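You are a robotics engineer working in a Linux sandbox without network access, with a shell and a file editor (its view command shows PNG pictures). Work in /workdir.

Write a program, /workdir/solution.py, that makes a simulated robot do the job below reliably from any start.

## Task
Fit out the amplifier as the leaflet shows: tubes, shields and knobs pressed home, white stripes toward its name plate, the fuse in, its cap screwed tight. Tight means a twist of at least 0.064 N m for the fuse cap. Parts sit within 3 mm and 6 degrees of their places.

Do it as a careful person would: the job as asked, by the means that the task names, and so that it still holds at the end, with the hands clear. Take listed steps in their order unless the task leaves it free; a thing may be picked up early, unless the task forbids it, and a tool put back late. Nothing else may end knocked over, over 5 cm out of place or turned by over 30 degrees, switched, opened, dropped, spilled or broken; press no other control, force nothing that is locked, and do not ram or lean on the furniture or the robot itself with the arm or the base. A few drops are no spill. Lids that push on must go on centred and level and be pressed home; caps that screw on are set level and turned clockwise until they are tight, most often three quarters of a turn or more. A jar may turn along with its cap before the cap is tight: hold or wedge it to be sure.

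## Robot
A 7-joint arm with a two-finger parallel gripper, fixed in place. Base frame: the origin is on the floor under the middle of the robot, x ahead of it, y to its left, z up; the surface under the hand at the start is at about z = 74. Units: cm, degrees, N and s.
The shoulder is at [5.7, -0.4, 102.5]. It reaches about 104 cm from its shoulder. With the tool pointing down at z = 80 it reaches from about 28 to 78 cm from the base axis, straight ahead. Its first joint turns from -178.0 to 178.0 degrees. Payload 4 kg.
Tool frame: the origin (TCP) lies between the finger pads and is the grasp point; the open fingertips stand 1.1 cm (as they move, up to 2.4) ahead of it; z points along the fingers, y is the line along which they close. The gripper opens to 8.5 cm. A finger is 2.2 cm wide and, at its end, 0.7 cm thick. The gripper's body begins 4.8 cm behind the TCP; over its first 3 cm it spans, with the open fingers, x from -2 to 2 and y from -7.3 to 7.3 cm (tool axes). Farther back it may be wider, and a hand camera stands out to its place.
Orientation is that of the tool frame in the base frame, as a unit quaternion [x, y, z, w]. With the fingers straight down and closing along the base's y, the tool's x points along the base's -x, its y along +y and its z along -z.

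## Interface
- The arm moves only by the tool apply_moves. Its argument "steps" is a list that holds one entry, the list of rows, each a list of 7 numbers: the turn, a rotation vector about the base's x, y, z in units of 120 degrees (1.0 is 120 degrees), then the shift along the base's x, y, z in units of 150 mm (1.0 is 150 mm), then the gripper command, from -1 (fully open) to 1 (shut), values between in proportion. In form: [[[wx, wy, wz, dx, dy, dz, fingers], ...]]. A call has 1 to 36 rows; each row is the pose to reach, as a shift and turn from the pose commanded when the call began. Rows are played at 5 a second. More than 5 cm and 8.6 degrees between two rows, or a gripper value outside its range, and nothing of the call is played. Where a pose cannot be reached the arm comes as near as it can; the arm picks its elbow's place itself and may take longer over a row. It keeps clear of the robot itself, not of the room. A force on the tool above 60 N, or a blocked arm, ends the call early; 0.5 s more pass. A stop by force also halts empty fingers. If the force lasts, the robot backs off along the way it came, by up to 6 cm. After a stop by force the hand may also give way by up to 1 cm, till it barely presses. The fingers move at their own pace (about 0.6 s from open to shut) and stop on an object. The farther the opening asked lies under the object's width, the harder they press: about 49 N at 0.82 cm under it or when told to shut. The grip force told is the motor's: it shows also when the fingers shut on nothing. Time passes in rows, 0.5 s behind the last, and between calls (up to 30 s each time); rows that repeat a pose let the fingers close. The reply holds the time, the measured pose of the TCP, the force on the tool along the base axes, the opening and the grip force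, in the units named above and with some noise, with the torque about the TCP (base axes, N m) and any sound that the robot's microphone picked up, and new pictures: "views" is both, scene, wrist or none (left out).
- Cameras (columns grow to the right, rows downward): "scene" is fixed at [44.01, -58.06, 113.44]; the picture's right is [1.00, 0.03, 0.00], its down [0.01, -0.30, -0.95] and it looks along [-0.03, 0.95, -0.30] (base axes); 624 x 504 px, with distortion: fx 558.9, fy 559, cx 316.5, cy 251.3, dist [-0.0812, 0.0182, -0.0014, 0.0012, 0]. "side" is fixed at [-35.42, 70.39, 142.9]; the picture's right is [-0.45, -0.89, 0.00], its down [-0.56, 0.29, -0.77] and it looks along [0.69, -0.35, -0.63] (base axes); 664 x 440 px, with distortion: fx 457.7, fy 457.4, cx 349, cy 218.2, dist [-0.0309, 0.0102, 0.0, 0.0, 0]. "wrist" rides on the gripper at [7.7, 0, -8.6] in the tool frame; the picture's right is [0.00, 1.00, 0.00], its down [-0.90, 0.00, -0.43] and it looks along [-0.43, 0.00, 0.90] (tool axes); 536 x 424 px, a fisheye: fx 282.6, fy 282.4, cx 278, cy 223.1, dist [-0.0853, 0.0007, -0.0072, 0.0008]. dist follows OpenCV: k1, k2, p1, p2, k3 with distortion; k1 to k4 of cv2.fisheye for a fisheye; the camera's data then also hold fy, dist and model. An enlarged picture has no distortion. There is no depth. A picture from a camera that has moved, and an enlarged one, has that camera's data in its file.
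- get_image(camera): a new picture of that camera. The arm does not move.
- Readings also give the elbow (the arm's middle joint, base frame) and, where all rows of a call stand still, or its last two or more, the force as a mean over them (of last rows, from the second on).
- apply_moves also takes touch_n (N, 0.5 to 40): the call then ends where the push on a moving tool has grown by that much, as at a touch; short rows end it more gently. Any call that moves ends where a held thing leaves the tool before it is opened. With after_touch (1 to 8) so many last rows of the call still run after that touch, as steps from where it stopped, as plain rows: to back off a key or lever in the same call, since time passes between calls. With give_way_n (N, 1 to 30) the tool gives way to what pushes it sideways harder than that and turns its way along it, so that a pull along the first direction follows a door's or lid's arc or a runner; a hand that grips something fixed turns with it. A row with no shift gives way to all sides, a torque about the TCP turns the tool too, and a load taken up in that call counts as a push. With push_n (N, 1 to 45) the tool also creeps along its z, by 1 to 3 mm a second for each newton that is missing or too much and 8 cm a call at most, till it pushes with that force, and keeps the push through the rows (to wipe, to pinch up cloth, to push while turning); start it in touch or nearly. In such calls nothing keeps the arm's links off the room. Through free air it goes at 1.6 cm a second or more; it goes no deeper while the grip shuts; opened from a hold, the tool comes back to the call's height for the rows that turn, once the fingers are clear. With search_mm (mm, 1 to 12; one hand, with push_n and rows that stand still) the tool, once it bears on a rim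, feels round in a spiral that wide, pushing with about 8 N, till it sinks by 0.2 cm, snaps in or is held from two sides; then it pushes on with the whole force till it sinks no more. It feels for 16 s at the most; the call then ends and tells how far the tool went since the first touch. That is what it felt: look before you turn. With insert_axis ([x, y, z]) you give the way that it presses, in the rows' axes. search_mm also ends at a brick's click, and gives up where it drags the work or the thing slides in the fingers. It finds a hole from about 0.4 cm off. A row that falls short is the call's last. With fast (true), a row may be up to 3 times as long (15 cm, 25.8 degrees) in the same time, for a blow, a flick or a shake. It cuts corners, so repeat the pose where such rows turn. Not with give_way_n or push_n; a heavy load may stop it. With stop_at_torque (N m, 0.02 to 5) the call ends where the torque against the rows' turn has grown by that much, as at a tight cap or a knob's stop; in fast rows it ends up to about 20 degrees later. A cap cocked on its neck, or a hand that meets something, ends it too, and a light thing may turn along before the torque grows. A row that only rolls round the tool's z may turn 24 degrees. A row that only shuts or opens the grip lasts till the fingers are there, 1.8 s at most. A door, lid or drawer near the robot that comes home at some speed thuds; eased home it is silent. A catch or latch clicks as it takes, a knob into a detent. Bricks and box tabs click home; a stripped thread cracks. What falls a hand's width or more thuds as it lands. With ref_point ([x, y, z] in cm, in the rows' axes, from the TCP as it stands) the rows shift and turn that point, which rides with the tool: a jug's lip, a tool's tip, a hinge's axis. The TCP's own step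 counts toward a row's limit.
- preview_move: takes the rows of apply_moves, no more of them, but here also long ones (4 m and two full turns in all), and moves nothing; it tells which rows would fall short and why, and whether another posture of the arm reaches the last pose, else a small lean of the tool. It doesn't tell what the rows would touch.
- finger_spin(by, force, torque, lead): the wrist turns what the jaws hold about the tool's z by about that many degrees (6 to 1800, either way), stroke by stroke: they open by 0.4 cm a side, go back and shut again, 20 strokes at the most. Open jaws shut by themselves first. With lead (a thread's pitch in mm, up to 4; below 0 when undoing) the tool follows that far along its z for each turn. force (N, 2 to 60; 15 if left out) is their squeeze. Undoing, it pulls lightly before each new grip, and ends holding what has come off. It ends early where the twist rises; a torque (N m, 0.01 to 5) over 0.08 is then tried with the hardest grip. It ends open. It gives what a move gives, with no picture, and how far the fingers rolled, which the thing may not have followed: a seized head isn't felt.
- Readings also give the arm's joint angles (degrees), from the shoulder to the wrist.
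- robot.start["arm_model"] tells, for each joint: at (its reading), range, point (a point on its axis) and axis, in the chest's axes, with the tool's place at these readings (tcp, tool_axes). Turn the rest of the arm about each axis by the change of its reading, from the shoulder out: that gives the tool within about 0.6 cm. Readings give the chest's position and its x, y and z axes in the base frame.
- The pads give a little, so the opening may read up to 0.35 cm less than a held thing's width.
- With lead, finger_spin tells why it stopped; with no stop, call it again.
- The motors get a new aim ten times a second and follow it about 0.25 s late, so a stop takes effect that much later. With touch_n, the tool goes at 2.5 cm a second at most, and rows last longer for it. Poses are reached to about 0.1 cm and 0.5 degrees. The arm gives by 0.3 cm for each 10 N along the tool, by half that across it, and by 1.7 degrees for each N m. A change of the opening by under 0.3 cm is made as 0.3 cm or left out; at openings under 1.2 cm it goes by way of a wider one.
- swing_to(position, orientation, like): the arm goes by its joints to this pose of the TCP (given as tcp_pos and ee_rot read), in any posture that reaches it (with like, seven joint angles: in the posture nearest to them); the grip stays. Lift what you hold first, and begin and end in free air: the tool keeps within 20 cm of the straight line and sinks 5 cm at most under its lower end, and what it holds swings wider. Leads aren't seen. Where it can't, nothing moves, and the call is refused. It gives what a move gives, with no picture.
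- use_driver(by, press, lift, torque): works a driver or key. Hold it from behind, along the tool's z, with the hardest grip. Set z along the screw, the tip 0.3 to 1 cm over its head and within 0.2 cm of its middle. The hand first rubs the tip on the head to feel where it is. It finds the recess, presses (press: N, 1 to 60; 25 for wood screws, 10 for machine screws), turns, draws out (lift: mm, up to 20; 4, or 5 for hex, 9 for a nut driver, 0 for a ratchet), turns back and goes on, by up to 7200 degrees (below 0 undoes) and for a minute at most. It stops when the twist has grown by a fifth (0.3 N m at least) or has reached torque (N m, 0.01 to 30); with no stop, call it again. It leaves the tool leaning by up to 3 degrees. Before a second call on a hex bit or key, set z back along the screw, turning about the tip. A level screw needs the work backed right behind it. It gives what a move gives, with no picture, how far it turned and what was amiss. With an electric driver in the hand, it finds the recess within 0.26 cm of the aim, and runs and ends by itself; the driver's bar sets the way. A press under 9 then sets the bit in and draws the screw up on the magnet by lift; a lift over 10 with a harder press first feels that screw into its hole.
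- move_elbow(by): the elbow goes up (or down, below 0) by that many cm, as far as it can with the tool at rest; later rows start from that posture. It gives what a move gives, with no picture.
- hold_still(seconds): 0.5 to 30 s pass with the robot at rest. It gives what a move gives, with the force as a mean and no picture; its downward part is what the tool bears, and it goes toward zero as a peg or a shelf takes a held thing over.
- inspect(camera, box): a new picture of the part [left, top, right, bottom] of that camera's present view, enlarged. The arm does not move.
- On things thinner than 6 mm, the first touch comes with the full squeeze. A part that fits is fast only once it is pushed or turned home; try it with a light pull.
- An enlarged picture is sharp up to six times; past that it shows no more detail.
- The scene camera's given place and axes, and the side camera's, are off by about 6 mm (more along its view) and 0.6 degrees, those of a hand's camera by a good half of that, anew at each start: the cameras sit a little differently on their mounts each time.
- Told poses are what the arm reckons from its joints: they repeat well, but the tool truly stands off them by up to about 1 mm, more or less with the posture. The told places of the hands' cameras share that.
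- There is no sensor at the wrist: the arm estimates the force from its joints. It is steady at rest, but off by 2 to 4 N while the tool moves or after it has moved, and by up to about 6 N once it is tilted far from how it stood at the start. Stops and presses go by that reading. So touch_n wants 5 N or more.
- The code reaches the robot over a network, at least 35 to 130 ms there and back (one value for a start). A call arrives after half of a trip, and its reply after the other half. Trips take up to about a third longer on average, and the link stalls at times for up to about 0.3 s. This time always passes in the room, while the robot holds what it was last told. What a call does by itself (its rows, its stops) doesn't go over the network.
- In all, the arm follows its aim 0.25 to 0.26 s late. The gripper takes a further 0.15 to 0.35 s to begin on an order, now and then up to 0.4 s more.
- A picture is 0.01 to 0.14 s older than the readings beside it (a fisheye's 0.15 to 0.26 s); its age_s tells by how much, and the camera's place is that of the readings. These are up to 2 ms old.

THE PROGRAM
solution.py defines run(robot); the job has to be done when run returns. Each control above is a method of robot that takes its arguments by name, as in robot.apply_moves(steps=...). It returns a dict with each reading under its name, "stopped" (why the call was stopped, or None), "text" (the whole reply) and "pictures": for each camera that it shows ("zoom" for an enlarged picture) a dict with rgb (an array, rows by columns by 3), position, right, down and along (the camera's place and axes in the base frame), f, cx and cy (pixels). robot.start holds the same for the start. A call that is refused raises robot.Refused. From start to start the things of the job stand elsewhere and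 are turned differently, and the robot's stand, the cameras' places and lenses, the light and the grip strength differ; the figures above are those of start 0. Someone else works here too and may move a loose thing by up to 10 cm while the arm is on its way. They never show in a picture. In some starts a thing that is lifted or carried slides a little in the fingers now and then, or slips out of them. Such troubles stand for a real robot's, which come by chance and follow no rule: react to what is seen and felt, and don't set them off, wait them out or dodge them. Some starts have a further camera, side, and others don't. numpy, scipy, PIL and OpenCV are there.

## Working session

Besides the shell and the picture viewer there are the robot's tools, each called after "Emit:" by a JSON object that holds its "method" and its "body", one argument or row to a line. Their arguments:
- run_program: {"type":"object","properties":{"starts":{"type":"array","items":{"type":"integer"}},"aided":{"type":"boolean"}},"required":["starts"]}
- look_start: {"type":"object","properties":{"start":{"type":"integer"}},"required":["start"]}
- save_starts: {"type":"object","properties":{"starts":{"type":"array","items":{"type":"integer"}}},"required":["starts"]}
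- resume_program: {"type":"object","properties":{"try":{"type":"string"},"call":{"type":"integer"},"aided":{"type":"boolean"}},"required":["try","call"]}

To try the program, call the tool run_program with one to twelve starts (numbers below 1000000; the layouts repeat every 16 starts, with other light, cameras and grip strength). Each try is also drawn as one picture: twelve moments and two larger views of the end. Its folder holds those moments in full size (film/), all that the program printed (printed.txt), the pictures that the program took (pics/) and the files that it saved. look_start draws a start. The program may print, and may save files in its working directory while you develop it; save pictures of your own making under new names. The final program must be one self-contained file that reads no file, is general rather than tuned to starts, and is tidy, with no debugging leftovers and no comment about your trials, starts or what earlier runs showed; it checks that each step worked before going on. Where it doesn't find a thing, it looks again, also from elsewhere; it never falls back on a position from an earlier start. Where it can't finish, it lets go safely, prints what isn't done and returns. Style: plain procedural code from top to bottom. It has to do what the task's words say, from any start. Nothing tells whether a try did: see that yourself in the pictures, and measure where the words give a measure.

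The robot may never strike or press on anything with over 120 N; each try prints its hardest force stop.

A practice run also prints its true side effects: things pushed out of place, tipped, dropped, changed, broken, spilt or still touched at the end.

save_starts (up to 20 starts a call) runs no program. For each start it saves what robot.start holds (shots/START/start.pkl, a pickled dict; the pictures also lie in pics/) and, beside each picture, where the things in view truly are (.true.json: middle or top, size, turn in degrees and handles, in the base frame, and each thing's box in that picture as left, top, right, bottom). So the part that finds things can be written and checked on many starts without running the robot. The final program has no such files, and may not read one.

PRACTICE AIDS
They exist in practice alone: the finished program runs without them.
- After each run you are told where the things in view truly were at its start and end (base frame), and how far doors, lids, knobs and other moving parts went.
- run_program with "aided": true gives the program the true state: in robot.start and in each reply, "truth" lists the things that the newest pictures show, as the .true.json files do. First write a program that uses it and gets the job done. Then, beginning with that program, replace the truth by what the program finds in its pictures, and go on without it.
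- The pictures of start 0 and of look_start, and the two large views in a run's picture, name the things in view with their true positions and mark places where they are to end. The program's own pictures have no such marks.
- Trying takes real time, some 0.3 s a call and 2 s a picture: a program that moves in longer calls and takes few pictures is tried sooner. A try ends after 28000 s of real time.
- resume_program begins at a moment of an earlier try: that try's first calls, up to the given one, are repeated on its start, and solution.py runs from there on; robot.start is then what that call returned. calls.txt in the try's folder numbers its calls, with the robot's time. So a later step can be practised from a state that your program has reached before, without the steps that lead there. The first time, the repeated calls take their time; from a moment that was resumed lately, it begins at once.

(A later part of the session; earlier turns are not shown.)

View /workdir/runs/002_start6/pics/000_scene.png

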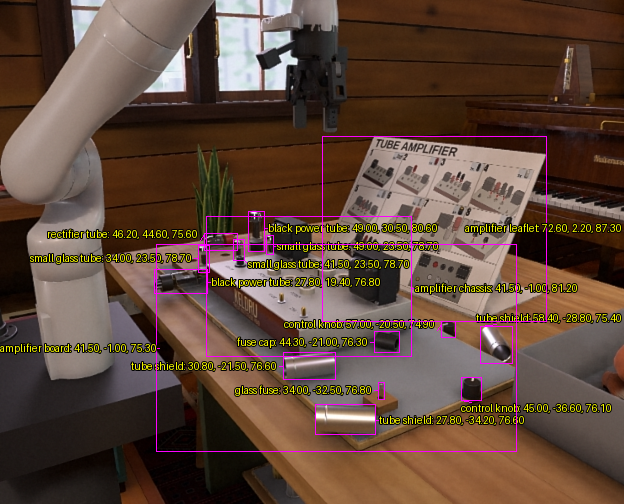

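View /workdir/tmp/m_scene_2.png

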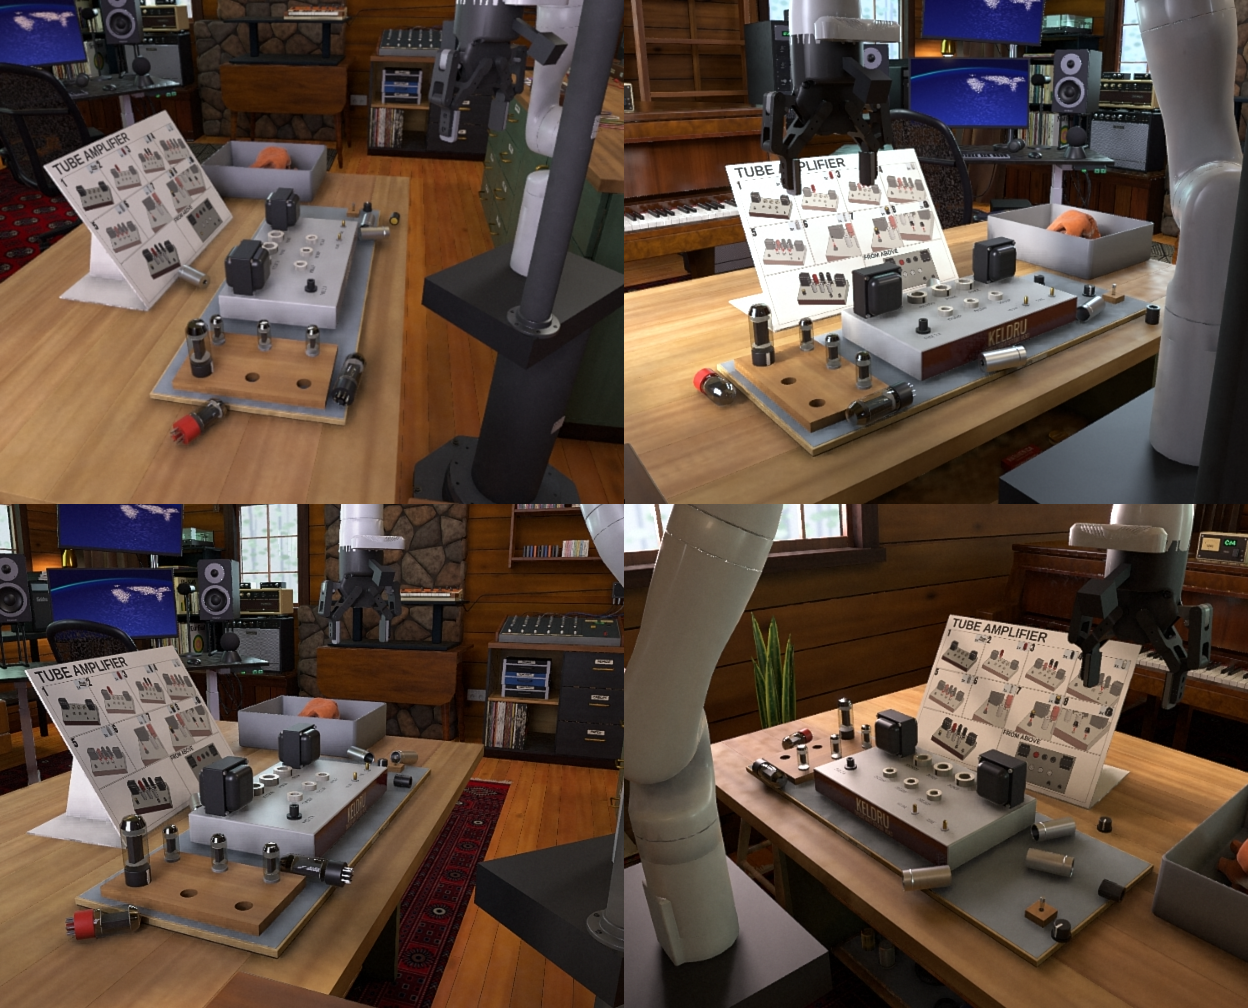

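```bash
cd /workdir; cat > solution.py <<'E'
import numpy as np, pickle
from scipy.spatial.transform import Rotation as Rot

def run(robot):
    S={'r':robot.start}
    def pose(): 
        r=S['r']; return np.array(r['tcp_pos'],float), Rot.from_quat(r['ee_rot'])
    def goto(p,R,g=-1,views='none'):
        p0,R0=pose()
        d=np.array(p)-p0; w=(R*R0.inv()).as_rotvec(degrees=True)
        n=int(max(2,np.ceil(np.linalg.norm(d)/3),np.ceil(np.linalg.norm(w)/7)))
        rows=[list(w*k/n/120)+list(d*k/n/15)+[g] for k in range(1,n+1)]
        S['r']=robot.apply_moves(steps=[rows],views=views)
        print(S['r']['text'])
    def down(yaw,pitch=0):
        return Rot.from_euler('z',yaw,degrees=True)*Rot.from_euler('y',-pitch,degrees=True)*Rot.from_quat([0,1,0,0])
    def B(x,y,z):
        a=np.radians(-45); return np.array([40.7+x*np.cos(a)-y*np.sin(a),32.2+x*np.sin(a)+y*np.cos(a),z])
    print(robot.start.keys())
    print(robot.start.get('truth'))
    r=robot.inspect(camera='scene',box=[300,120,500,290]); print(r['text'], {k:v for k,v in r['pictures']['zoom'].items() if k!='rgb'}, r['pictures']['zoom']['rgb'].shape)
    goto(B(0,12,103),down(45,25),views='wrist')
    r=robot.inspect(camera='wrist',box=[100,20,440,290]); print(r['text'], {k:v for k,v in r['pictures']['zoom'].items() if k!='rgb'}, r['pictures']['zoom']['rgb'].shape)
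    for box in ([130,50,280,170],[270,50,420,170],[130,140,280,260],[270,140,420,260]):
        robot.inspect(camera='wrist',box=box)
    goto(B(0,-5,100),down(45,-10),views='wrist')
    r=robot.inspect(camera='wrist',box=[100,20,440,290]); print(r.get('truth'))
E
```

```text
(no output)
```

Emit:
{"method": "run_program", "body": {
  "starts": [0],
  "aided": true
}}

```text
start 0: the program ran to its end; ended at 5 s after 9 calls; force stops 0; side effects: none; picture: runs/003_start0/film.png
truly, at the start (base frame, cm): glass fuse middle [57.6, 4.6, 76.8], turned -45.0 degrees; rectifier tube middle [8.3, 66.1, 75.6], turned 136.0 degrees; black power tube middle [13.1, 49.1, 80.6], turned -45.0 degrees; black power tube middle [23.7, 59.8, 80.6], turned -45.0 degrees; small glass tube middle [18.0, 44.2, 78.7], turned -45.0 degrees; tube shield middle [46.6, 7.6, 76.6], turned -136.0 degrees; small glass tube middle [23.3, 49.5, 78.7], turned -45.0 degrees; tube shield middle [52.3, 1.5, 76.6], turned -40.0 degrees; small glass tube middle [28.6, 54.8, 78.7], turned -45.0 degrees; tube shield middle [68.3, 23.4, 76.6], turned 139.0 degrees; control knob middle [55.1, 17.0, 76.1], turned -36.0 degrees; control knob middle [70.4, 28.3, 74.9], turned 139.0 degrees; fuse cap middle [69.9, 6.9, 75.5], turned -49.0 degrees; amplifier chassis middle [40.7, 32.2, 81.2], turned -45.0 degrees; amplifier board middle [40.7, 32.2, 75.3], turned -45.0 degrees
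truly, at the end (base frame, cm): glass fuse middle [57.6, 4.6, 76.8], turned -45.0 degrees; rectifier tube middle [8.3, 66.1, 75.6], turned 136.0 degrees; black power tube middle [13.1, 49.1, 80.6], turned -45.0 degrees; black power tube middle [23.7, 59.8, 80.6], turned -45.0 degrees; small glass tube middle [18.0, 44.2, 78.7], turned -45.0 degrees; tube shield middle [46.6, 7.6, 76.6], turned -136.0 degrees; small glass tube middle [23.3, 49.5, 78.7], turned -45.0 degrees; tube shield middle [52.3, 1.5, 76.6], turned -40.0 degrees; small glass tube middle [28.6, 54.8, 78.7], turned -45.0 degrees; tube shield middle [68.3, 23.4, 76.6], turned 139.0 degrees; control knob middle [55.1, 17.0, 76.1], turned -36.0 degrees; control knob middle [70.4, 28.3, 74.9], turned 139.0 degrees; fuse cap middle [69.9, 6.9, 75.5], turned -49.0 degrees; amplifier chassis middle [40.7, 32.2, 81.2], turned -45.0 degrees; amplifier board middle [40.7, 32.2, 75.3], turned -45.0 degrees; amplifier leaflet middle [56.9, 61.3, 87.3], turned -51.0 degrees
0.4, 1.6]
ft_torque: [0.17, 0.21, 0.02]
finger_gap: 8.51
grasp_force: 0.1
joint angles: [7.3, 39.7, -65.4, 82.2, 31.6, 89.6, 152.2]
elbow: [32.3, 2.5, 135.21]
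joints allow a turn about the tool's z of: [360.0, -50.0]
chest position: [0.01, -0.01, 102.5]
chest axes: [[1.0, 0.0, 0.0], [0.0, 1.0, 0.0], [0.0, 0.0, 1.0]]
[{'name': 'glass fuse', 'centre': [57.6, 4.6, 76.8], 'size': [0.6, 0.6, 3.2], 'yaw': -45.0, 'tilt': 0, 'foot_top_z': [75.2, 78.4]}, {'name': 'rectifier tube', 'centre': [8.3, 66.1, 75.6], 'size': [3.2, 3.1, 8.1], 'yaw': 136.0, 'tilt': 90, 'foot_top_z': [73.4, 77.8]}, {'name': 'black power tube', 'centre': [13.1, 49.1, 80.6], 'size': [3.2, 3.1, 9.9], 'yaw': -45.0, 'tilt': 0, 'foot_top_z': [75.6, 85.5]}, {'name': 'black power tube', 'centre': [23.7, 59.8, 80.6], 'size': [3.2, 3.1, 9.9], 'yaw': -45.0, 'tilt': 0, 'foot_top_z': [75.6, 85.5]}, {'name': 'small glass tube', 'centre': [18.0, 44.2, 78.7], 'size': [2.1, 2.0, 5.6], 'yaw': -45.0, 'tilt': 0, 'foot_top_z': [75.9, 81.5]}, {'name': 'tube shield', 'centre': [46.6, 7.6, 76.6], 'size': [2.9, 2.9, 6.4], 'yaw': -136.0, 'tilt': 90, 'foot_top_z': [74.9, 78.4]}, {'name': 'small glass tube', 'centre': [23.3, 49.5, 78.7], 'size': [2.1, 2.0, 5.6], 'yaw': -45.0, 'tilt': 0, 'foot_top_z': [75.9, 81.5]}, {'name': 'tube shield', 'centre': [52.3, 1.5, 76.6], 'size': [2.9, 2.9, 6.4], 'yaw': -40.0, 'tilt': 89, 'foot_top_z': [74.8, 78.4]}, {'name': 'small glass tube', 'centre': [28.6, 54.8, 78.7], 'size': [2.1, 2.0, 5.6], 'yaw': -45.0, 'tilt': 0, 'foot_top_z': [75.9, 81.5]}, {'name': 'tube shield', 'centre': [68.3, 23.4, 76.6], 'size': [2.9, 2.9, 6.4], 'yaw': 139.0, 'tilt': 91, 'foot_top_z': [74.8, 78.4]}, {'name': 'control knob', 'centre': [55.1, 17.0, 76.1], 'size': [2.5, 2.5, 1.9], 'yaw': -36.0, 'tilt': 0, 'foot_top_z': [75.2, 77.1]}, {'name': 'control knob', 'centre': [70.4, 28.3, 74.9], 'size': [2.5, 2.5, 1.9], 'yaw': 139.0, 'tilt': 0, 'foot_top_z': [74.0, 75.9]}, {'name': 'fuse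 cap', 'centre': [69.9, 6.9, 75.5], 'size': [2.3, 2.3, 3.0], 'yaw': -49.0, 'tilt': 180, 'foot_top_z': [74.0, 77.0]}, {'name': 'amplifier chassis', 'centre': [40.7, 32.2, 81.2], 'size': [34.0, 20.0, 12.0], 'yaw': -45.0, 'tilt': 0, 'foot_top_z': [75.2, 87.2]}, {'name': 'amplifier board', 'centre': [40.7, 32.2, 75.3], 'size': [72.0, 28.0, 2.6], 'yaw': -45.0, 'tilt': 0, 'foot_top_z': [74.0, 76.6]}, {'name': 'amplifier leaflet', 'centre': [56.9, 61.3, 87.3], 'size': [42.0, 19.3, 26.5], 'yaw': -51.0, 'tilt': 0, 'foot_top_z': [74.0, 100.5]}]
```

```bash
cd /workdir; ls -R runs/003_start0; cat runs/003_start0/calls.txt; cut -c1-600 runs/003_start0/printed.txt | head -70
```

```text
runs/003_start0:
calls.txt
film
film.png
pics
printed.txt
solution.py

runs/003_start0/film:
00_0s.png
01_0s.png
02_0s.png
03_5s.png
04_5s.png
05_5s.png
06_5s.png
07_5s.png
08_5s.png
09_5s.png
10_5s.png
11_5s.png

runs/003_start0/pics:
000_scene.json
000_scene.png
000_side.json
000_side.png
000_wrist.json
000_wrist.png
001_zoom.json
001_zoom.png
002_wrist.json
002_wrist.png
003_zoom.json
003_zoom.png
004_zoom.json
004_zoom.png
005_zoom.json
005_zoom.png
006_zoom.json
006_zoom.png
007_zoom.json
007_zoom.png
008_wrist.json
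008_wrist.png
010_zoom.json
010_zoom.png
1 0.1 s inspect
2 3.0 s apply_moves
3 3.1 s inspect
4 3.2 s inspect
5 3.2 s inspect
6 3.3 s inspect
7 3.3 s inspect
8 5.1 s apply_moves
9 5.1 s inspect
dict_keys(['stopped', 'text', 't', 'tcp_pos', 'ee_rot', 'wrist_force', 'ft_torque', 'finger_gap', 'grasp_force', 'joint angles', 'elbow', 'chest position', 'chest axes', 'truth', 'pictures', 'arm_model'])
[{'name': 'glass fuse', 'centre': [57.6, 4.6, 76.8], 'size': [0.6, 0.6, 3.2], 'yaw': -45.0, 'tilt': 0, 'foot_top_z': [75.2, 78.4]}, {'name': 'rectifier tube', 'centre': [8.3, 66.1, 75.6], 'size': [3.2, 3.1, 8.1], 'yaw': 136.0, 'tilt': 90, 'foot_top_z': [73.4, 77.8]}, {'name': 'black power tube', 'centre': [13.1, 49.1, 80.6], 'size': [3.2, 3.1, 9.9], 'yaw': -45.0, 'tilt': 0, 'foot_top_z': [75.6, 85.5]}, {'name': 'black power tube', 'centre': [23.7, 59.8, 80.6], 'size': [3.2, 3.1, 9.9], 'yaw': -45.0, 'tilt': 0, 'foot_top_z': [75.6, 85.5]}, {'name': 'small glass tube', 'centre': [18.0, 44.2, 78.7
2.93 times; it has an f, cx and cy of its own {'position': array([ 44.01, -58.06, 113.44]), 'right': array([0.9996, 0.0276, 0.    ]), 'down': array([ 0.0084, -0.3026, -0.9531]), 'along': array([-0.0263,  0.9527, -0.3027]), 'f': 1636.6, 'cx': 64.4, 'cy': 388.5, 'age_s': 0.131} (503, 624, 3)
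t: 3.0
tcp_pos: [49.18, 40.72, 102.93]
ee_rot: [-0.373, 0.902, 0.083, 0.199]
wrist_force: [0.2, -1.0, -0.6]
ft_torque: [0.03, -0.05, 0.08]
finger_gap: 8.51
grasp_force: 0.0
joint angles: [5.9, 37.7, -65.3, 84.2, 47.5, 58.2, 147.6]
elbow: [31.21, 1.7, 136.1]
joints allow a turn about the tool's z of: [360.0, -40.0]
chest position: [0.01, -0.02, 102.5]
chest axes: [[1.0, 0.0, 0.0], [0.0, 1.0, 0.0001], [0.0, -0.0001, 1.0]]
0.86 times; it has an f, cx and cy of its own {'position': array([ 41.76,  33.16, 107.49]), 'right': array([-0.7073,  0.707 ,  0.0037]), 'down': array([0.452 , 0.4482, 0.7712]), 'along': array([ 0.5436,  0.5472, -0.6365]), 'f': 243.0, 'cx': 291.9, 'cy': 398.3, 'age_s': 0.202} (536, 536, 3)
t: 5.1
tcp_pos: [37.13, 28.62, 100.12]
ee_rot: [-0.381, 0.92, -0.034, -0.078]
wrist_force: [1.4, -0.4, 1.6]
ft_torque: [0.17, 0.21, 0.02]
finger_gap: 8.51
grasp_force: 0.1
joint angles: [7.3, 39.7, -65.4, 82.2, 31.6, 89.6, 152.2]
elbow: [32.3, 2.5, 135.21]
joints allow a turn about the tool's z of: [360.0, -50.0]
chest position: [0.01, -0.01, 102.5]
chest axes: [[1.0, 0.0, 0.0], [0.0, 1.0, 0.0], [0.0, 0.0, 1.0]]
[{'name': 'glass fuse', 'centre': [57.6, 4.6, 76.8], 'size': [0.6, 0.6, 3.2], 'yaw': -45.0, 'tilt': 0, 'foot_top_z': [75.2, 78.4]}, {'name': 'rectifier tube', 'centre': [8.3, 66.1, 75.6], 'size': [3.2, 3.1, 8.1], 'yaw': 136.0, 'tilt': 90, 'foot_top_z': [73.4, 77.8]}, {'name': 'black power tube', 'centre': [13.1, 49.1, 80.6], 'size': [3.2, 3.1, 9.9], 'yaw': -45.0, 'tilt': 0, 'foot_top_z': [75.6, 85.5]}, {'name': 'black power tube', 'centre': [23.7, 59.8, 80.6], 'size': [3.2, 3.1, 9.9], 'yaw': -45.0, 'tilt': 0, 'foot_top_z': [75.6, 85.5]}, {'name': 'small glass tube', 'centre': [18.0, 44.2, 78.7
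```

View /workdir/runs/003_start0/pics/003_zoom.png

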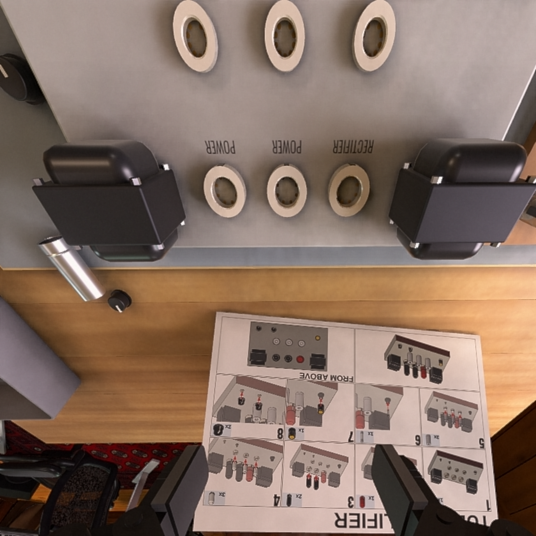

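```bash
cd /workdir; python3 -c "
import cv2, numpy as np
ims=[cv2.imread(f'runs/003_start0/pics/00{i}_zoom.png') for i in range(4,8)]
print([i.shape for i in ims])
ims=[cv2.copyMakeBorder(i,0,536-i.shape[0],0,536-i.shape[1],0) for i in ims]
cv2.imwrite('tmp/a.png',np.vstack([np.hstack(ims[:2]),np.hstack(ims[2:])]))
"; cat runs/003_start0/pics/004_zoom.json;  cat runs/003_start0/pics/002_wrist.json
```

```text
[(536, 536, 3), (536, 536, 3), (536, 536, 3), (536, 536, 3)]
{"position": [41.74, 33.18, 107.51], "right": [-0.7078, 0.7064, 0.0046], "down": [0.4515, 0.4474, 0.7719], "along": [0.5432, 0.5484, -0.6357], "f": 697.9, "cx": 529.8, "cy": 644.5, "age_s": 0.229}{"position": [41.76, 33.17, 107.51], "right": [-0.7067, 0.7075, 0.0028], "down": [0.4524, 0.4489, 0.7706], "along": [0.5439, 0.5459, -0.6373], "f": 282.6, "cx": 278.0, "cy": 223.1, "fy": 282.4, "dist": [-0.0853, 0.0007, -0.0072, 0.0008], "model": "fisheye", "age_s": 0.209}
```

View /workdir/tmp/a.png

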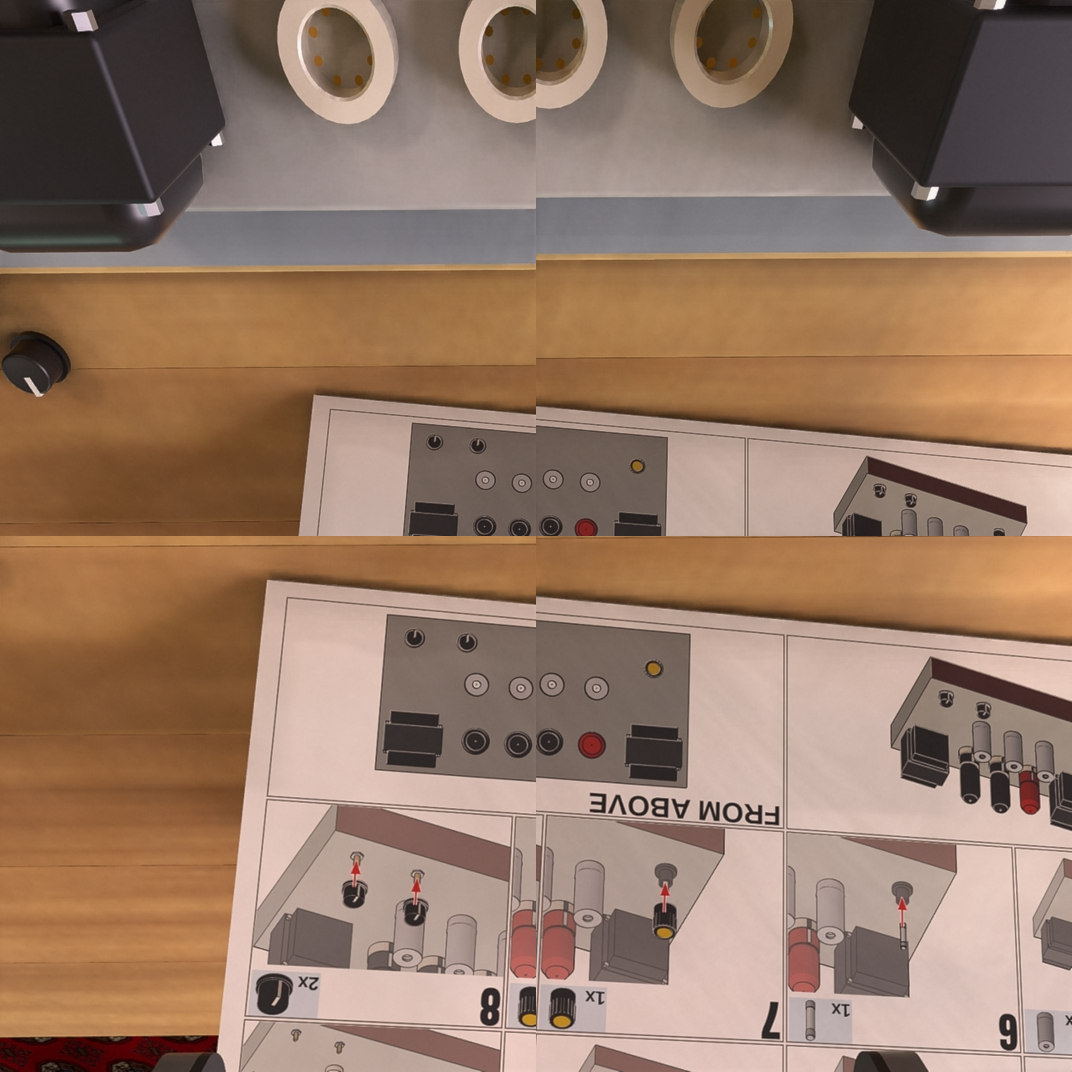

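View /workdir/runs/003_start0/pics/010_zoom.png

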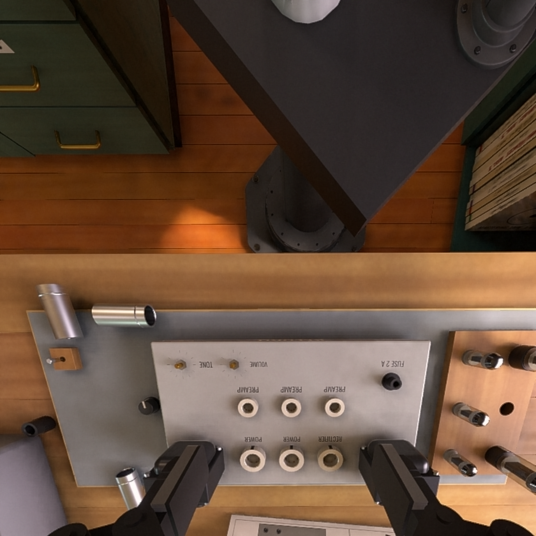

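```bash
cd /workdir; cat > solution.py <<'E'
import numpy as np, pickle, cv2
from scipy.spatial.transform import Rotation as Rot

def run(robot):
    S={'r':robot.start}
    def pose(): 
        r=S['r']; return np.array(r['tcp_pos'],float), Rot.from_quat(r['ee_rot'])
    def goto(p,R,g=-1,views='none'):
        p0,R0=pose()
        d=np.array(p)-p0; w=(R*R0.inv()).as_rotvec(degrees=True)
        n=int(max(2,np.ceil(np.linalg.norm(d)/3),np.ceil(np.linalg.norm(w)/7)))
        rows=[list(w*k/n/120)+list(d*k/n/15)+[g] for k in range(1,n+1)]
        S['r']=robot.apply_moves(steps=[rows],views=views)
        print(S['r']['text'][:100])
    def down(yaw,pitch=0):
        return Rot.from_euler('z',yaw,degrees=True)*Rot.from_euler('y',-pitch,degrees=True)*Rot.from_quat([0,1,0,0])
    def B(x,y,z):
        a=np.radians(-45); return np.array([40.7+x*np.cos(a)-y*np.sin(a),32.2+x*np.sin(a)+y*np.cos(a),z])
    def lookat(p,dist,yaw,elev,half):
        R=down(yaw,90-elev-25.5)
        cam=np.array(p)-R.apply([-0.43,0,0.903])*dist
        t=cam-R.apply([7.7,0,-8.6])
        p0,R0=pose()
        goto([p0[0],p0[1],max(p0[2],96)],R0)
        goto([t[0],t[1],max(t[2],96)],R)
        goto(t,R)
        h=282*half/dist
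        robot.inspect(camera='wrist',box=[int(278-h),int(223-h),int(278+h),int(223+h)])
    lookat([56.9,61.3,87.3],38,39,40,22)
    for box in ([120,130,280,290],[270,130,430,290]):
        robot.inspect(camera='wrist',box=box)
    lookat(B(0,-1,80),22,45,85,8)
    lookat(B(-12,-5,81),20,45,70,3.5)
    lookat(B(10,-7,81),20,45,70,5.5)
    lookat([8.3,66.1,75.6],22,45,70,5.5)
    lookat([13.1,49.1,80.6],25,45,50,6.5)
    lookat([18,44.2,78.7],25,45,50,4.5)
    lookat([57.6,4.6,76.8],20,-5,60,3.5)
    lookat([69.9,6.9,75.5],20,-5,60,3.5)
    lookat([55.1,17,76.1],20,-5,60,3.5)
    lookat([49,4.5,76.6],20,-5,70,7.5)
E
```

```text
(no output)
```

Emit:
{"method": "run_program", "body": {
  "starts": [0]
}}

```text
start 0: the program ran to its end; ended at 53 s after 46 calls; force stops 0; side effects: none; picture: runs/004_start0/film.png
truly, at the start (base frame, cm): glass fuse middle [57.6, 4.6, 76.8], turned -45.0 degrees; rectifier tube middle [8.3, 66.1, 75.6], turned 136.0 degrees; black power tube middle [13.1, 49.1, 80.6], turned -45.0 degrees; black power tube middle [23.7, 59.8, 80.6], turned -45.0 degrees; small glass tube middle [18.0, 44.2, 78.7], turned -45.0 degrees; tube shield middle [46.6, 7.6, 76.6], turned -136.0 degrees; small glass tube middle [23.3, 49.5, 78.7], turned -45.0 degrees; tube shield middle [52.3, 1.5, 76.6], turned -40.0 degrees; small glass tube middle [28.6, 54.8, 78.7], turned -45.0 degrees; tube shield middle [68.3, 23.4, 76.6], turned 139.0 degrees; control knob middle [55.1, 17.0, 76.1], turned -36.0 degrees; control knob middle [70.4, 28.3, 74.9], turned 139.0 degrees; fuse cap middle [69.9, 6.9, 75.5], turned -49.0 degrees; amplifier chassis middle [40.7, 32.2, 81.2], turned -45.0 degrees; amplifier board middle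 [40.7, 32.2, 75.3], turned -45.0 degrees
truly, at the end (base frame, cm): glass fuse middle [57.6, 4.6, 76.8], turned -45.0 degrees; rectifier tube middle [8.3, 66.1, 75.6], turned 136.0 degrees; black power tube middle [13.1, 49.1, 80.6], turned -45.0 degrees; black power tube middle [23.7, 59.8, 80.6], turned -45.0 degrees; small glass tube middle [18.0, 44.2, 78.7], turned -45.0 degrees; tube shield middle [46.6, 7.6, 76.6], turned -136.0 degrees; small glass tube middle [23.3, 49.5, 78.7], turned -45.0 degrees; tube shield middle [52.3, 1.5, 76.6], turned -40.0 degrees; small glass tube middle [28.6, 54.8, 78.7], turned -45.0 degrees; tube shield middle [68.3, 23.4, 76.6], turned 139.0 degrees; control knob middle [55.1, 17.0, 76.1], turned -36.0 degrees; control knob middle [70.4, 28.3, 74.9], turned 139.0 degrees; fuse cap middle [69.9, 6.9, 75.5], turned -49.0 degrees; amplifier chassis middle [40.7, 32.2, 81.2], turned -45.0 degrees; amplifier board middle [40.7, 32.2, 75.3], turned -45.0 degrees; orange t-shirt middle [91.3, 8.5, 77.6], its own corners (two of the hem, then the upper outer ends) [[97.2, 3.3, 74.5], [91.5, 7.8, 74.5], [94.7, 19.0, 74.5], [89.7, -0.8, 74.5]], the middle of its top edge [86.9, 16.1, 74.9], 20% lying open
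37.21, 90.51]
ee_rot: [-0.385, 0.922, -0.017, -0.044]
wrist_force: [-0.9, -
t: 14.3
tcp_pos: [28.72, 37.12, 96.08]
ee_rot: [-0.385, 0.922, -0.017, -0.043]
wrist_force: [-0.4, -
t: 16.5
tcp_pos: [42.86, 20.2, 95.96]
ee_rot: [-0.382, 0.923, -0.015, -0.045]
wrist_force: [-1.1, -1
t: 17.4
tcp_pos: [42.81, 20.29, 90.45]
ee_rot: [-0.381, 0.923, -0.022, -0.046]
wrist_force: [-0.8, -
t: 18.4
tcp_pos: [42.79, 20.23, 96.09]
ee_rot: [-0.382, 0.923, -0.021, -0.044]
wrist_force: [0.5, -0
t: 23.0
tcp_pos: [7.81, 65.65, 95.88]
ee_rot: [-0.382, 0.923, -0.021, -0.045]
wrist_force: [0.3, -0.
t: 24.2
tcp_pos: [7.86, 65.62, 87.11]
ee_rot: [-0.381, 0.923, -0.016, -0.042]
wrist_force: [-0.2, -1
t: 25.4
tcp_pos: [7.94, 65.59, 95.93]
ee_rot: [-0.381, 0.924, -0.016, -0.043]
wrist_force: [0.7, -1.
t: 28.1
tcp_pos: [8.51, 44.53, 95.97]
ee_rot: [-0.379, 0.917, 0.049, 0.117]
wrist_force: [-0.2, -1.1
t: 29.1
tcp_pos: [8.54, 44.54, 93.37]
ee_rot: [-0.381, 0.916, 0.047, 0.116]
wrist_force: [0.4, -1.0,
t: 30.1
tcp_pos: [8.53, 44.51, 96.04]
ee_rot: [-0.381, 0.916, 0.047, 0.116]
wrist_force: [0.1, -0.6,
t: 31.2
tcp_pos: [13.36, 39.63, 96.02]
ee_rot: [-0.381, 0.916, 0.048, 0.116]
wrist_force: [1.1, -1.1
t: 32.3
tcp_pos: [13.48, 39.65, 91.37]
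ee_rot: [-0.381, 0.916, 0.047, 0.116]
wrist_force: [0.0, -0.3
t: 33.3
tcp_pos: [13.48, 39.71, 96.11]
ee_rot: [-0.377, 0.917, 0.049, 0.117]
wrist_force: [-1.3, -0.
t: 37.8
tcp_pos: [56.03, 4.68, 95.97]
ee_rot: [0.041, 0.998, -0.002, 0.038]
wrist_force: [-1.1, -1.7
t: 39.2
tcp_pos: [55.93, 4.8, 86.12]
ee_rot: [0.045, 0.998, -0.002, 0.041]
wrist_force: [0.6, -1.1, 
t: 40.7
tcp_pos: [55.9, 4.78, 96.1]
ee_rot: [0.046, 0.998, -0.002, 0.042]
wrist_force: [-1.6, -1.9, 
t: 42.3
tcp_pos: [68.26, 7.02, 95.9]
ee_rot: [0.042, 0.998, -0.001, 0.038]
wrist_force: [-0.8, -0.1,
t: 43.6
tcp_pos: [68.32, 7.08, 84.86]
ee_rot: [0.042, 0.998, -0.001, 0.038]
wrist_force: [0.5, -1.3,
t: 45.2
tcp_pos: [68.33, 7.04, 96.06]
ee_rot: [0.042, 0.998, -0.001, 0.038]
wrist_force: [-1.4, -0.1
t: 46.9
tcp_pos: [53.4, 17.18, 96.01]
ee_rot: [0.043, 0.998, -0.004, 0.041]
wrist_force: [0.7, -2.3,
t: 48.3
tcp_pos: [53.49, 17.15, 85.39]
ee_rot: [0.044, 0.998, 0.0, 0.037]
wrist_force: [-0.8, 0.5, 2
t: 49.7
tcp_pos: [53.51, 17.11, 96.08]
ee_rot: [0.044, 0.998, 0.001, 0.038]
wrist_force: [-1.1, -1.7
t: 51.2
tcp_pos: [48.96, 4.54, 95.96]
ee_rot: [0.046, 0.998, 0.0, -0.046]
wrist_force: [-0.5, -0.4, 
t: 52.6
tcp_pos: [49.02, 4.54, 86.01]
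ee_rot: [0.04, 0.998, 0.003, -0.05]
wrist_force: [-1.0, -0.4,
```

```bash
cd /workdir; cat > mont.py <<'E'
import sys, cv2, numpy as np, glob
def mont(files,out,cols=3,size=420,rot=False):
    ims=[]
    for f in files:
        i=cv2.imread(f) if isinstance(f,str) else f
        if rot: i=i[::-1,::-1].copy()
        s=size/max(i.shape[:2]); i=cv2.resize(i,None,fx=s,fy=s,interpolation=cv2.INTER_AREA if s<1 else cv2.INTER_CUBIC)
        if isinstance(f,str): cv2.putText(i,f.split('/')[-1][:-4],(3,14),0,0.45,(0,255,255),1)
        ims.append(i)
    H=max(i.shape[0] for i in ims); W=max(i.shape[1] for i in ims)
    ims=[cv2.copyMakeBorder(i,0,H-i.shape[0],0,W-i.shape[1],0) for i in ims]
    while len(ims)%cols: ims.append(np.zeros_like(ims[0]))
    cv2.imwrite(out,np.vstack([np.hstack(ims[k:k+cols]) for k in range(0,len(ims),cols)]))
if __name__=='__main__':
    a=sys.argv[1:]
    rot=a[0]=='-r'
    if rot: a=a[1:]
    mont(a[2:],'tmp/a.png',int(a[0]),int(a[1]),rot)
E
ls runs/004_start0/pics/*zoom.png; python3 mont.py -r 3 536 $(ls runs/004_start0/pics/*zoom.png | head -3); cp tmp/a.png tmp/b.png;  python3 mont.py -r 4 380 $(ls runs/004_start0/pics/*zoom.png | tail -n +4)
```

```text
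runs/004_start0/pics/005_zoom.png
runs/004_start0/pics/006_zoom.png
runs/004_start0/pics/007_zoom.png
runs/004_start0/pics/011_zoom.png
runs/004_start0/pics/016_zoom.png
runs/004_start0/pics/021_zoom.png
runs/004_start0/pics/026_zoom.png
runs/004_start0/pics/031_zoom.png
runs/004_start0/pics/035_zoom.png
runs/004_start0/pics/041_zoom.png
runs/004_start0/pics/045_zoom.png
runs/004_start0/pics/050_zoom.png
runs/004_start0/pics/055_zoom.png
```

View /workdir/tmp/b.png

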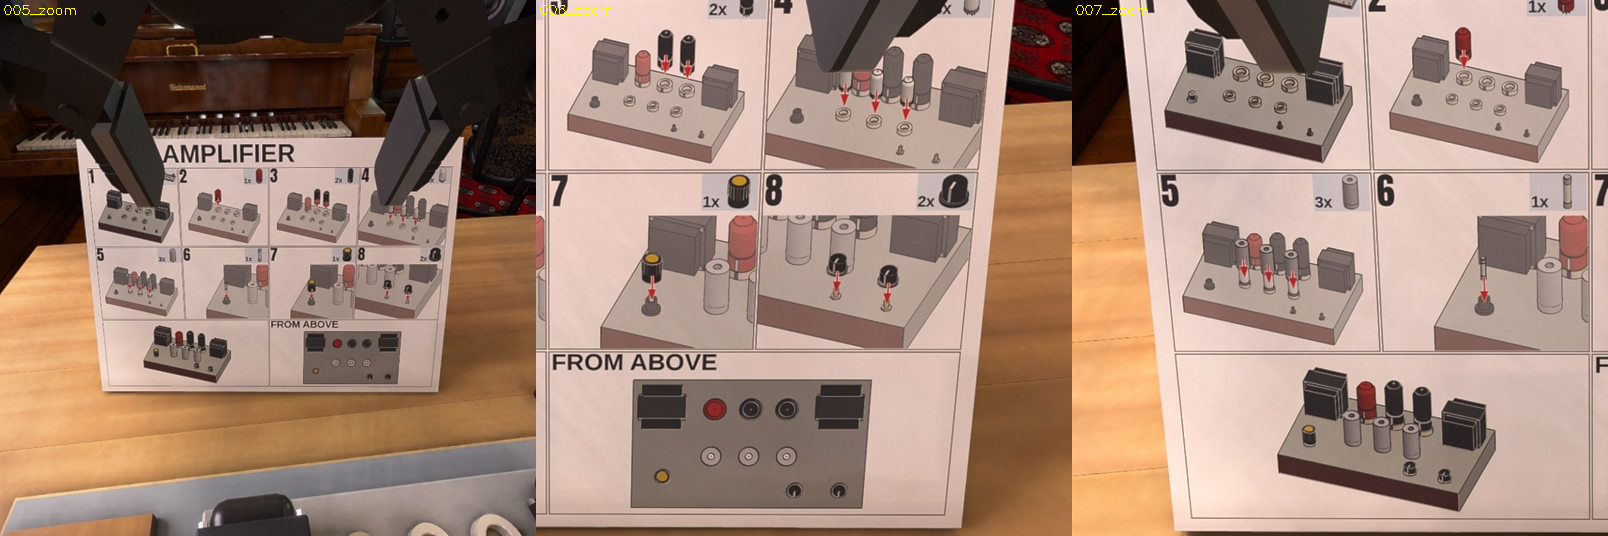

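View /workdir/tmp/a.png

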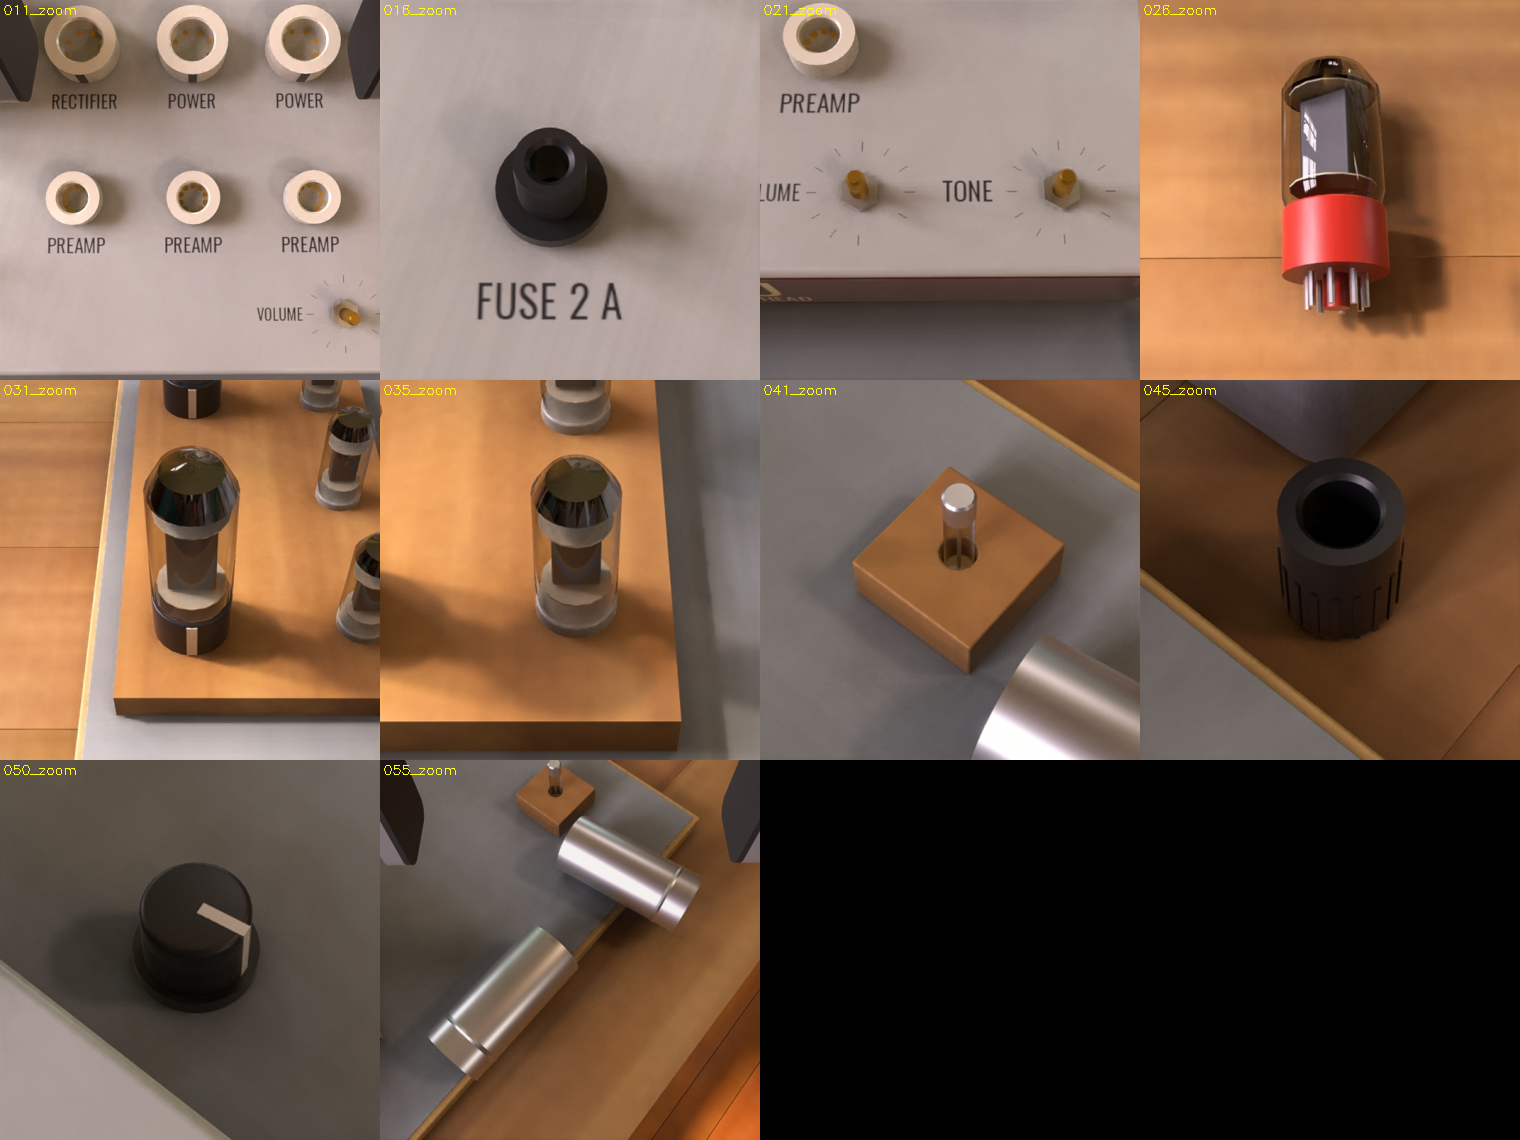

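```bash
cd /workdir
cat > solution.py <<'E'
import numpy as np, pickle, cv2, os, time
from scipy.spatial.transform import Rotation as Rot

def run(robot):
    print(os.getcwd(), os.cpu_count())
    def down(yaw,pitch=0):
        return Rot.from_euler('z',yaw,degrees=True)*Rot.from_euler('y',-pitch,degrees=True)*Rot.from_quat([0,1,0,0])
    def show(tag,r): print(tag,r['t'],r['tcp_pos'],r['ee_rot'],r['joint angles'],r['wrist_force'],r['finger_gap'],r['stopped'])
    r=robot.swing_to(position=[44,-15,102],orientation=list(down(0).as_quat())); print(r['text']); print(r.keys())
    for k in range(3): show('hold',robot.hold_still(seconds=0.5))
    r=robot.inspect(camera='scene',box=[120,0,560,400]); print(r.keys())
    r=robot.swing_to(position=[44,-15,102],orientation=list(down(-90).as_quat()),like=[-19,20,0,90,0,70,70]); show('sw',r)
    r=robot.inspect(camera='scene',box=[120,0,560,400])
    for g in (0.3,1):
        r=robot.apply_moves(steps=[[[0,0,0,0,0,0,g]]],views='none'); show('g',r)
        r=robot.inspect(camera='scene',box=[120,0,560,400])
    for g in (0.9,0.8,0.6,0.4,0.2,0,-0.5,-1):
        r=robot.apply_moves(steps=[[[0,0,0,0,0,0,g]]],views='none'); show('g%.2f'%g,r)
    for d in (0.02,0.02,0.02,0.05,0.05,-0.05,-0.05,-0.05,0.1,-0.1,1,-1,3,-3):
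        r=robot.apply_moves(steps=[[[0,0,0,d/15,0,0,-1]]],views='none'); show('dx%.2f'%d,r)
        show('   hold',robot.hold_still(seconds=0.5))
    r=robot.preview_move(steps=[[[0,0,0,2,0,0,-1],[0,0,0,4,0,0,-1],[0,0,1.4,0,0,0,-1]]]); print(r)
    r=robot.preview_move(steps=[[[0,0,0,0.2,0,0,-1]]]); print(r)
    for k in range(4):
        r=robot.apply_moves(steps=[[[0,0,0,0,j*0.2,0,-1] for j in range(1,7)]],views='none'); show('y',r)
    for k in range(4):
        r=robot.apply_moves(steps=[[[0,0,0,0,-j*0.2,0,-1] for j in range(1,7)]],views='none'); show('y',r)
E
```

```text
(no output)
```

Emit:
{"method": "run_program", "body": {
  "starts": [0]
}}

```text
start 0: the program ran to its end; ended at 62 s after 57 calls; force stops 0; side effects: none; picture: runs/005_start0/film.png
truly, at the start (base frame, cm): glass fuse middle [57.6, 4.6, 76.8], turned -45.0 degrees; rectifier tube middle [8.3, 66.1, 75.6], turned 136.0 degrees; black power tube middle [13.1, 49.1, 80.6], turned -45.0 degrees; black power tube middle [23.7, 59.8, 80.6], turned -45.0 degrees; small glass tube middle [18.0, 44.2, 78.7], turned -45.0 degrees; tube shield middle [46.6, 7.6, 76.6], turned -136.0 degrees; small glass tube middle [23.3, 49.5, 78.7], turned -45.0 degrees; tube shield middle [52.3, 1.5, 76.6], turned -40.0 degrees; small glass tube middle [28.6, 54.8, 78.7], turned -45.0 degrees; tube shield middle [68.3, 23.4, 76.6], turned 139.0 degrees; control knob middle [55.1, 17.0, 76.1], turned -36.0 degrees; control knob middle [70.4, 28.3, 74.9], turned 139.0 degrees; fuse cap middle [69.9, 6.9, 75.5], turned -49.0 degrees; amplifier chassis middle [40.7, 32.2, 81.2], turned -45.0 degrees; amplifier board middle [40.7, 32.2, 75.3], turned -45.0 degrees
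truly, at the end (base frame, cm): glass fuse middle [57.6, 4.6, 76.8], turned -45.0 degrees; rectifier tube middle [8.3, 66.1, 75.6], turned 136.0 degrees; black power tube middle [13.1, 49.1, 80.6], turned -45.0 degrees; black power tube middle [23.7, 59.8, 80.6], turned -45.0 degrees; small glass tube middle [18.0, 44.2, 78.7], turned -45.0 degrees; tube shield middle [46.6, 7.6, 76.6], turned -136.0 degrees; small glass tube middle [23.3, 49.5, 78.7], turned -45.0 degrees; tube shield middle [52.3, 1.5, 76.6], turned -40.0 degrees; small glass tube middle [28.6, 54.8, 78.7], turned -45.0 degrees; tube shield middle [68.3, 23.4, 76.6], turned 139.0 degrees; control knob middle [55.1, 17.0, 76.1], turned -36.0 degrees; control knob middle [70.4, 28.3, 74.9], turned 139.0 degrees; fuse cap middle [69.9, 6.9, 75.5], turned -49.0 degrees
2.0, -0.5, -0.1] 8.49 None
   hold 40.6 [45.0, -15.03, 102.02] [0.706, 0.708, 0.001, 0.0] [-41.3, 18.7, -27.3, 91.1, 8.8, 72.3, 102.8] [-1.9, -0.2, -0.1] 8.49 None
dx-1.00 41.4 [44.02, -15.04, 101.97] [0.706, 0.708, 0.001, 0.0] [-42.3, 17.5, -27.3, 92.8, 8.2, 71.7, 103.6] [-0.5, -2.1, -1.2] 8.49 None
   hold 42.4 [44.04, -15.02, 101.97] [0.706, 0.708, 0.001, 0.0] [-42.2, 17.6, -27.3, 92.7, 8.2, 71.7, 103.6] [-0.4, -2.0, -1.2] 8.49 None
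dx3.00 43.2 [47.05, -15.0, 101.99] [0.706, 0.708, 0.0, -0.001] [-39.1, 21.4, -27.0, 87.4, 9.8, 73.6, 101.1] [-0.8, -0.4, 0.6] 8.49 None
   hold 44.2 [47.02, -15.0, 102.0] [0.706, 0.708, 0.001, 0.0] [-39.2, 21.3, -27.0, 87.6, 9.8, 73.4, 101.2] [-1.4, 0.4, 0.5] 8.49 None
dx-3.00 45.0 [43.99, -14.97, 102.01] [0.706, 0.708, 0.002, 0.001] [-42.3, 17.3, -27.2, 92.9, 8.1, 71.5, 103.7] [0.2, -0.6, 0.4] 8.49 None
   hold 46.1 [44.04, -14.96, 101.99] [0.706, 0.708, 0.001, 0.0] [-42.1, 17.5, -27.2, 92.7, 8.2, 71.7, 103.6] [-0.1, -0.4, 0.5] 8.49 None
{'stopped': None, 'text': 'would fall short: row 1, 2, 3 (row 1: joint 4 at its end (1 is at the shoulder); short by 2.7 cm and 0.0 degrees; another posture of the arm reaches the last pose)', 'would fall short': 'row 1, 2, 3 (row 1: joint 4 at its end (1 is at the shoulder); short by 2.7 cm and 0.0 degrees; another posture of the arm reaches the last pose)', 'pictures': {}}
{'stopped': None, 'text': 'every row is in reach', 'every row is in reach': '', 'pictures': {}}
y 48.0 [43.95, 3.06, 102.02] [0.706, 0.708, 0.0, 0.001] [-21.7, 14.4, -32.9, 97.4, 8.3, 70.5, 76.9] [0.1, -0.4, 2.0] 8.49 None
y 49.7 [44.02, 21.0, 102.04] [0.707, 0.707, -0.001, 0.001] [4.3, 22.5, -35.7, 87.7, 13.6, 74.2, 48.4] [-0.9, -2.3, -0.8] 8.49 None
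y 51.6 [43.99, 39.03, 102.01] [0.706, 0.708, -0.001, 0.001] [29.6, 37.5, -32.9, 63.6, 19.4, 84.0, 31.2] [-0.1, 0.0, 0.1] 8.49 None
y 53.9 [44.01, 55.15, 101.99] [0.707, 0.707, 0.001, 0.0] [55.2, 65.5, -25.5, 1.2, 25.3, 113.3, 34.3] [-1.4, -0.3, 1.0] 8.49 None
y 56.1 [43.9, 37.17, 101.98] [0.707, 0.708, 0.002, -0.001] [29.1, 34.6, -28.8, 67.5, 16.0, 81.5, 34.3] [-0.5, -0.4, 1.1] 8.49 None
y 58.0 [43.92, 19.19, 101.99] [0.707, 0.707, 0.001, 0.0] [5.5, 20.0, -29.4, 89.9, 10.1, 72.7, 53.6] [0.0, -0.4, -0.8] 8.49 None
y 59.8 [43.89, 1.13, 101.97] [0.707, 0.708, 0.001, -0.001] [-17.9, 13.1, -23.9, 98.0, 5.4, 70.1, 82.8] [-2.2, 0.3, -1.0] 8.49 None
y 62.3 [43.95, -16.66, 101.96] [0.707, 0.708, 0.001, 0.001] [-38.3, 17.3, -19.2, 92.0, 5.9, 71.7, 108.1] [-0.8, -0.3, 0.5] 8.49 None
```

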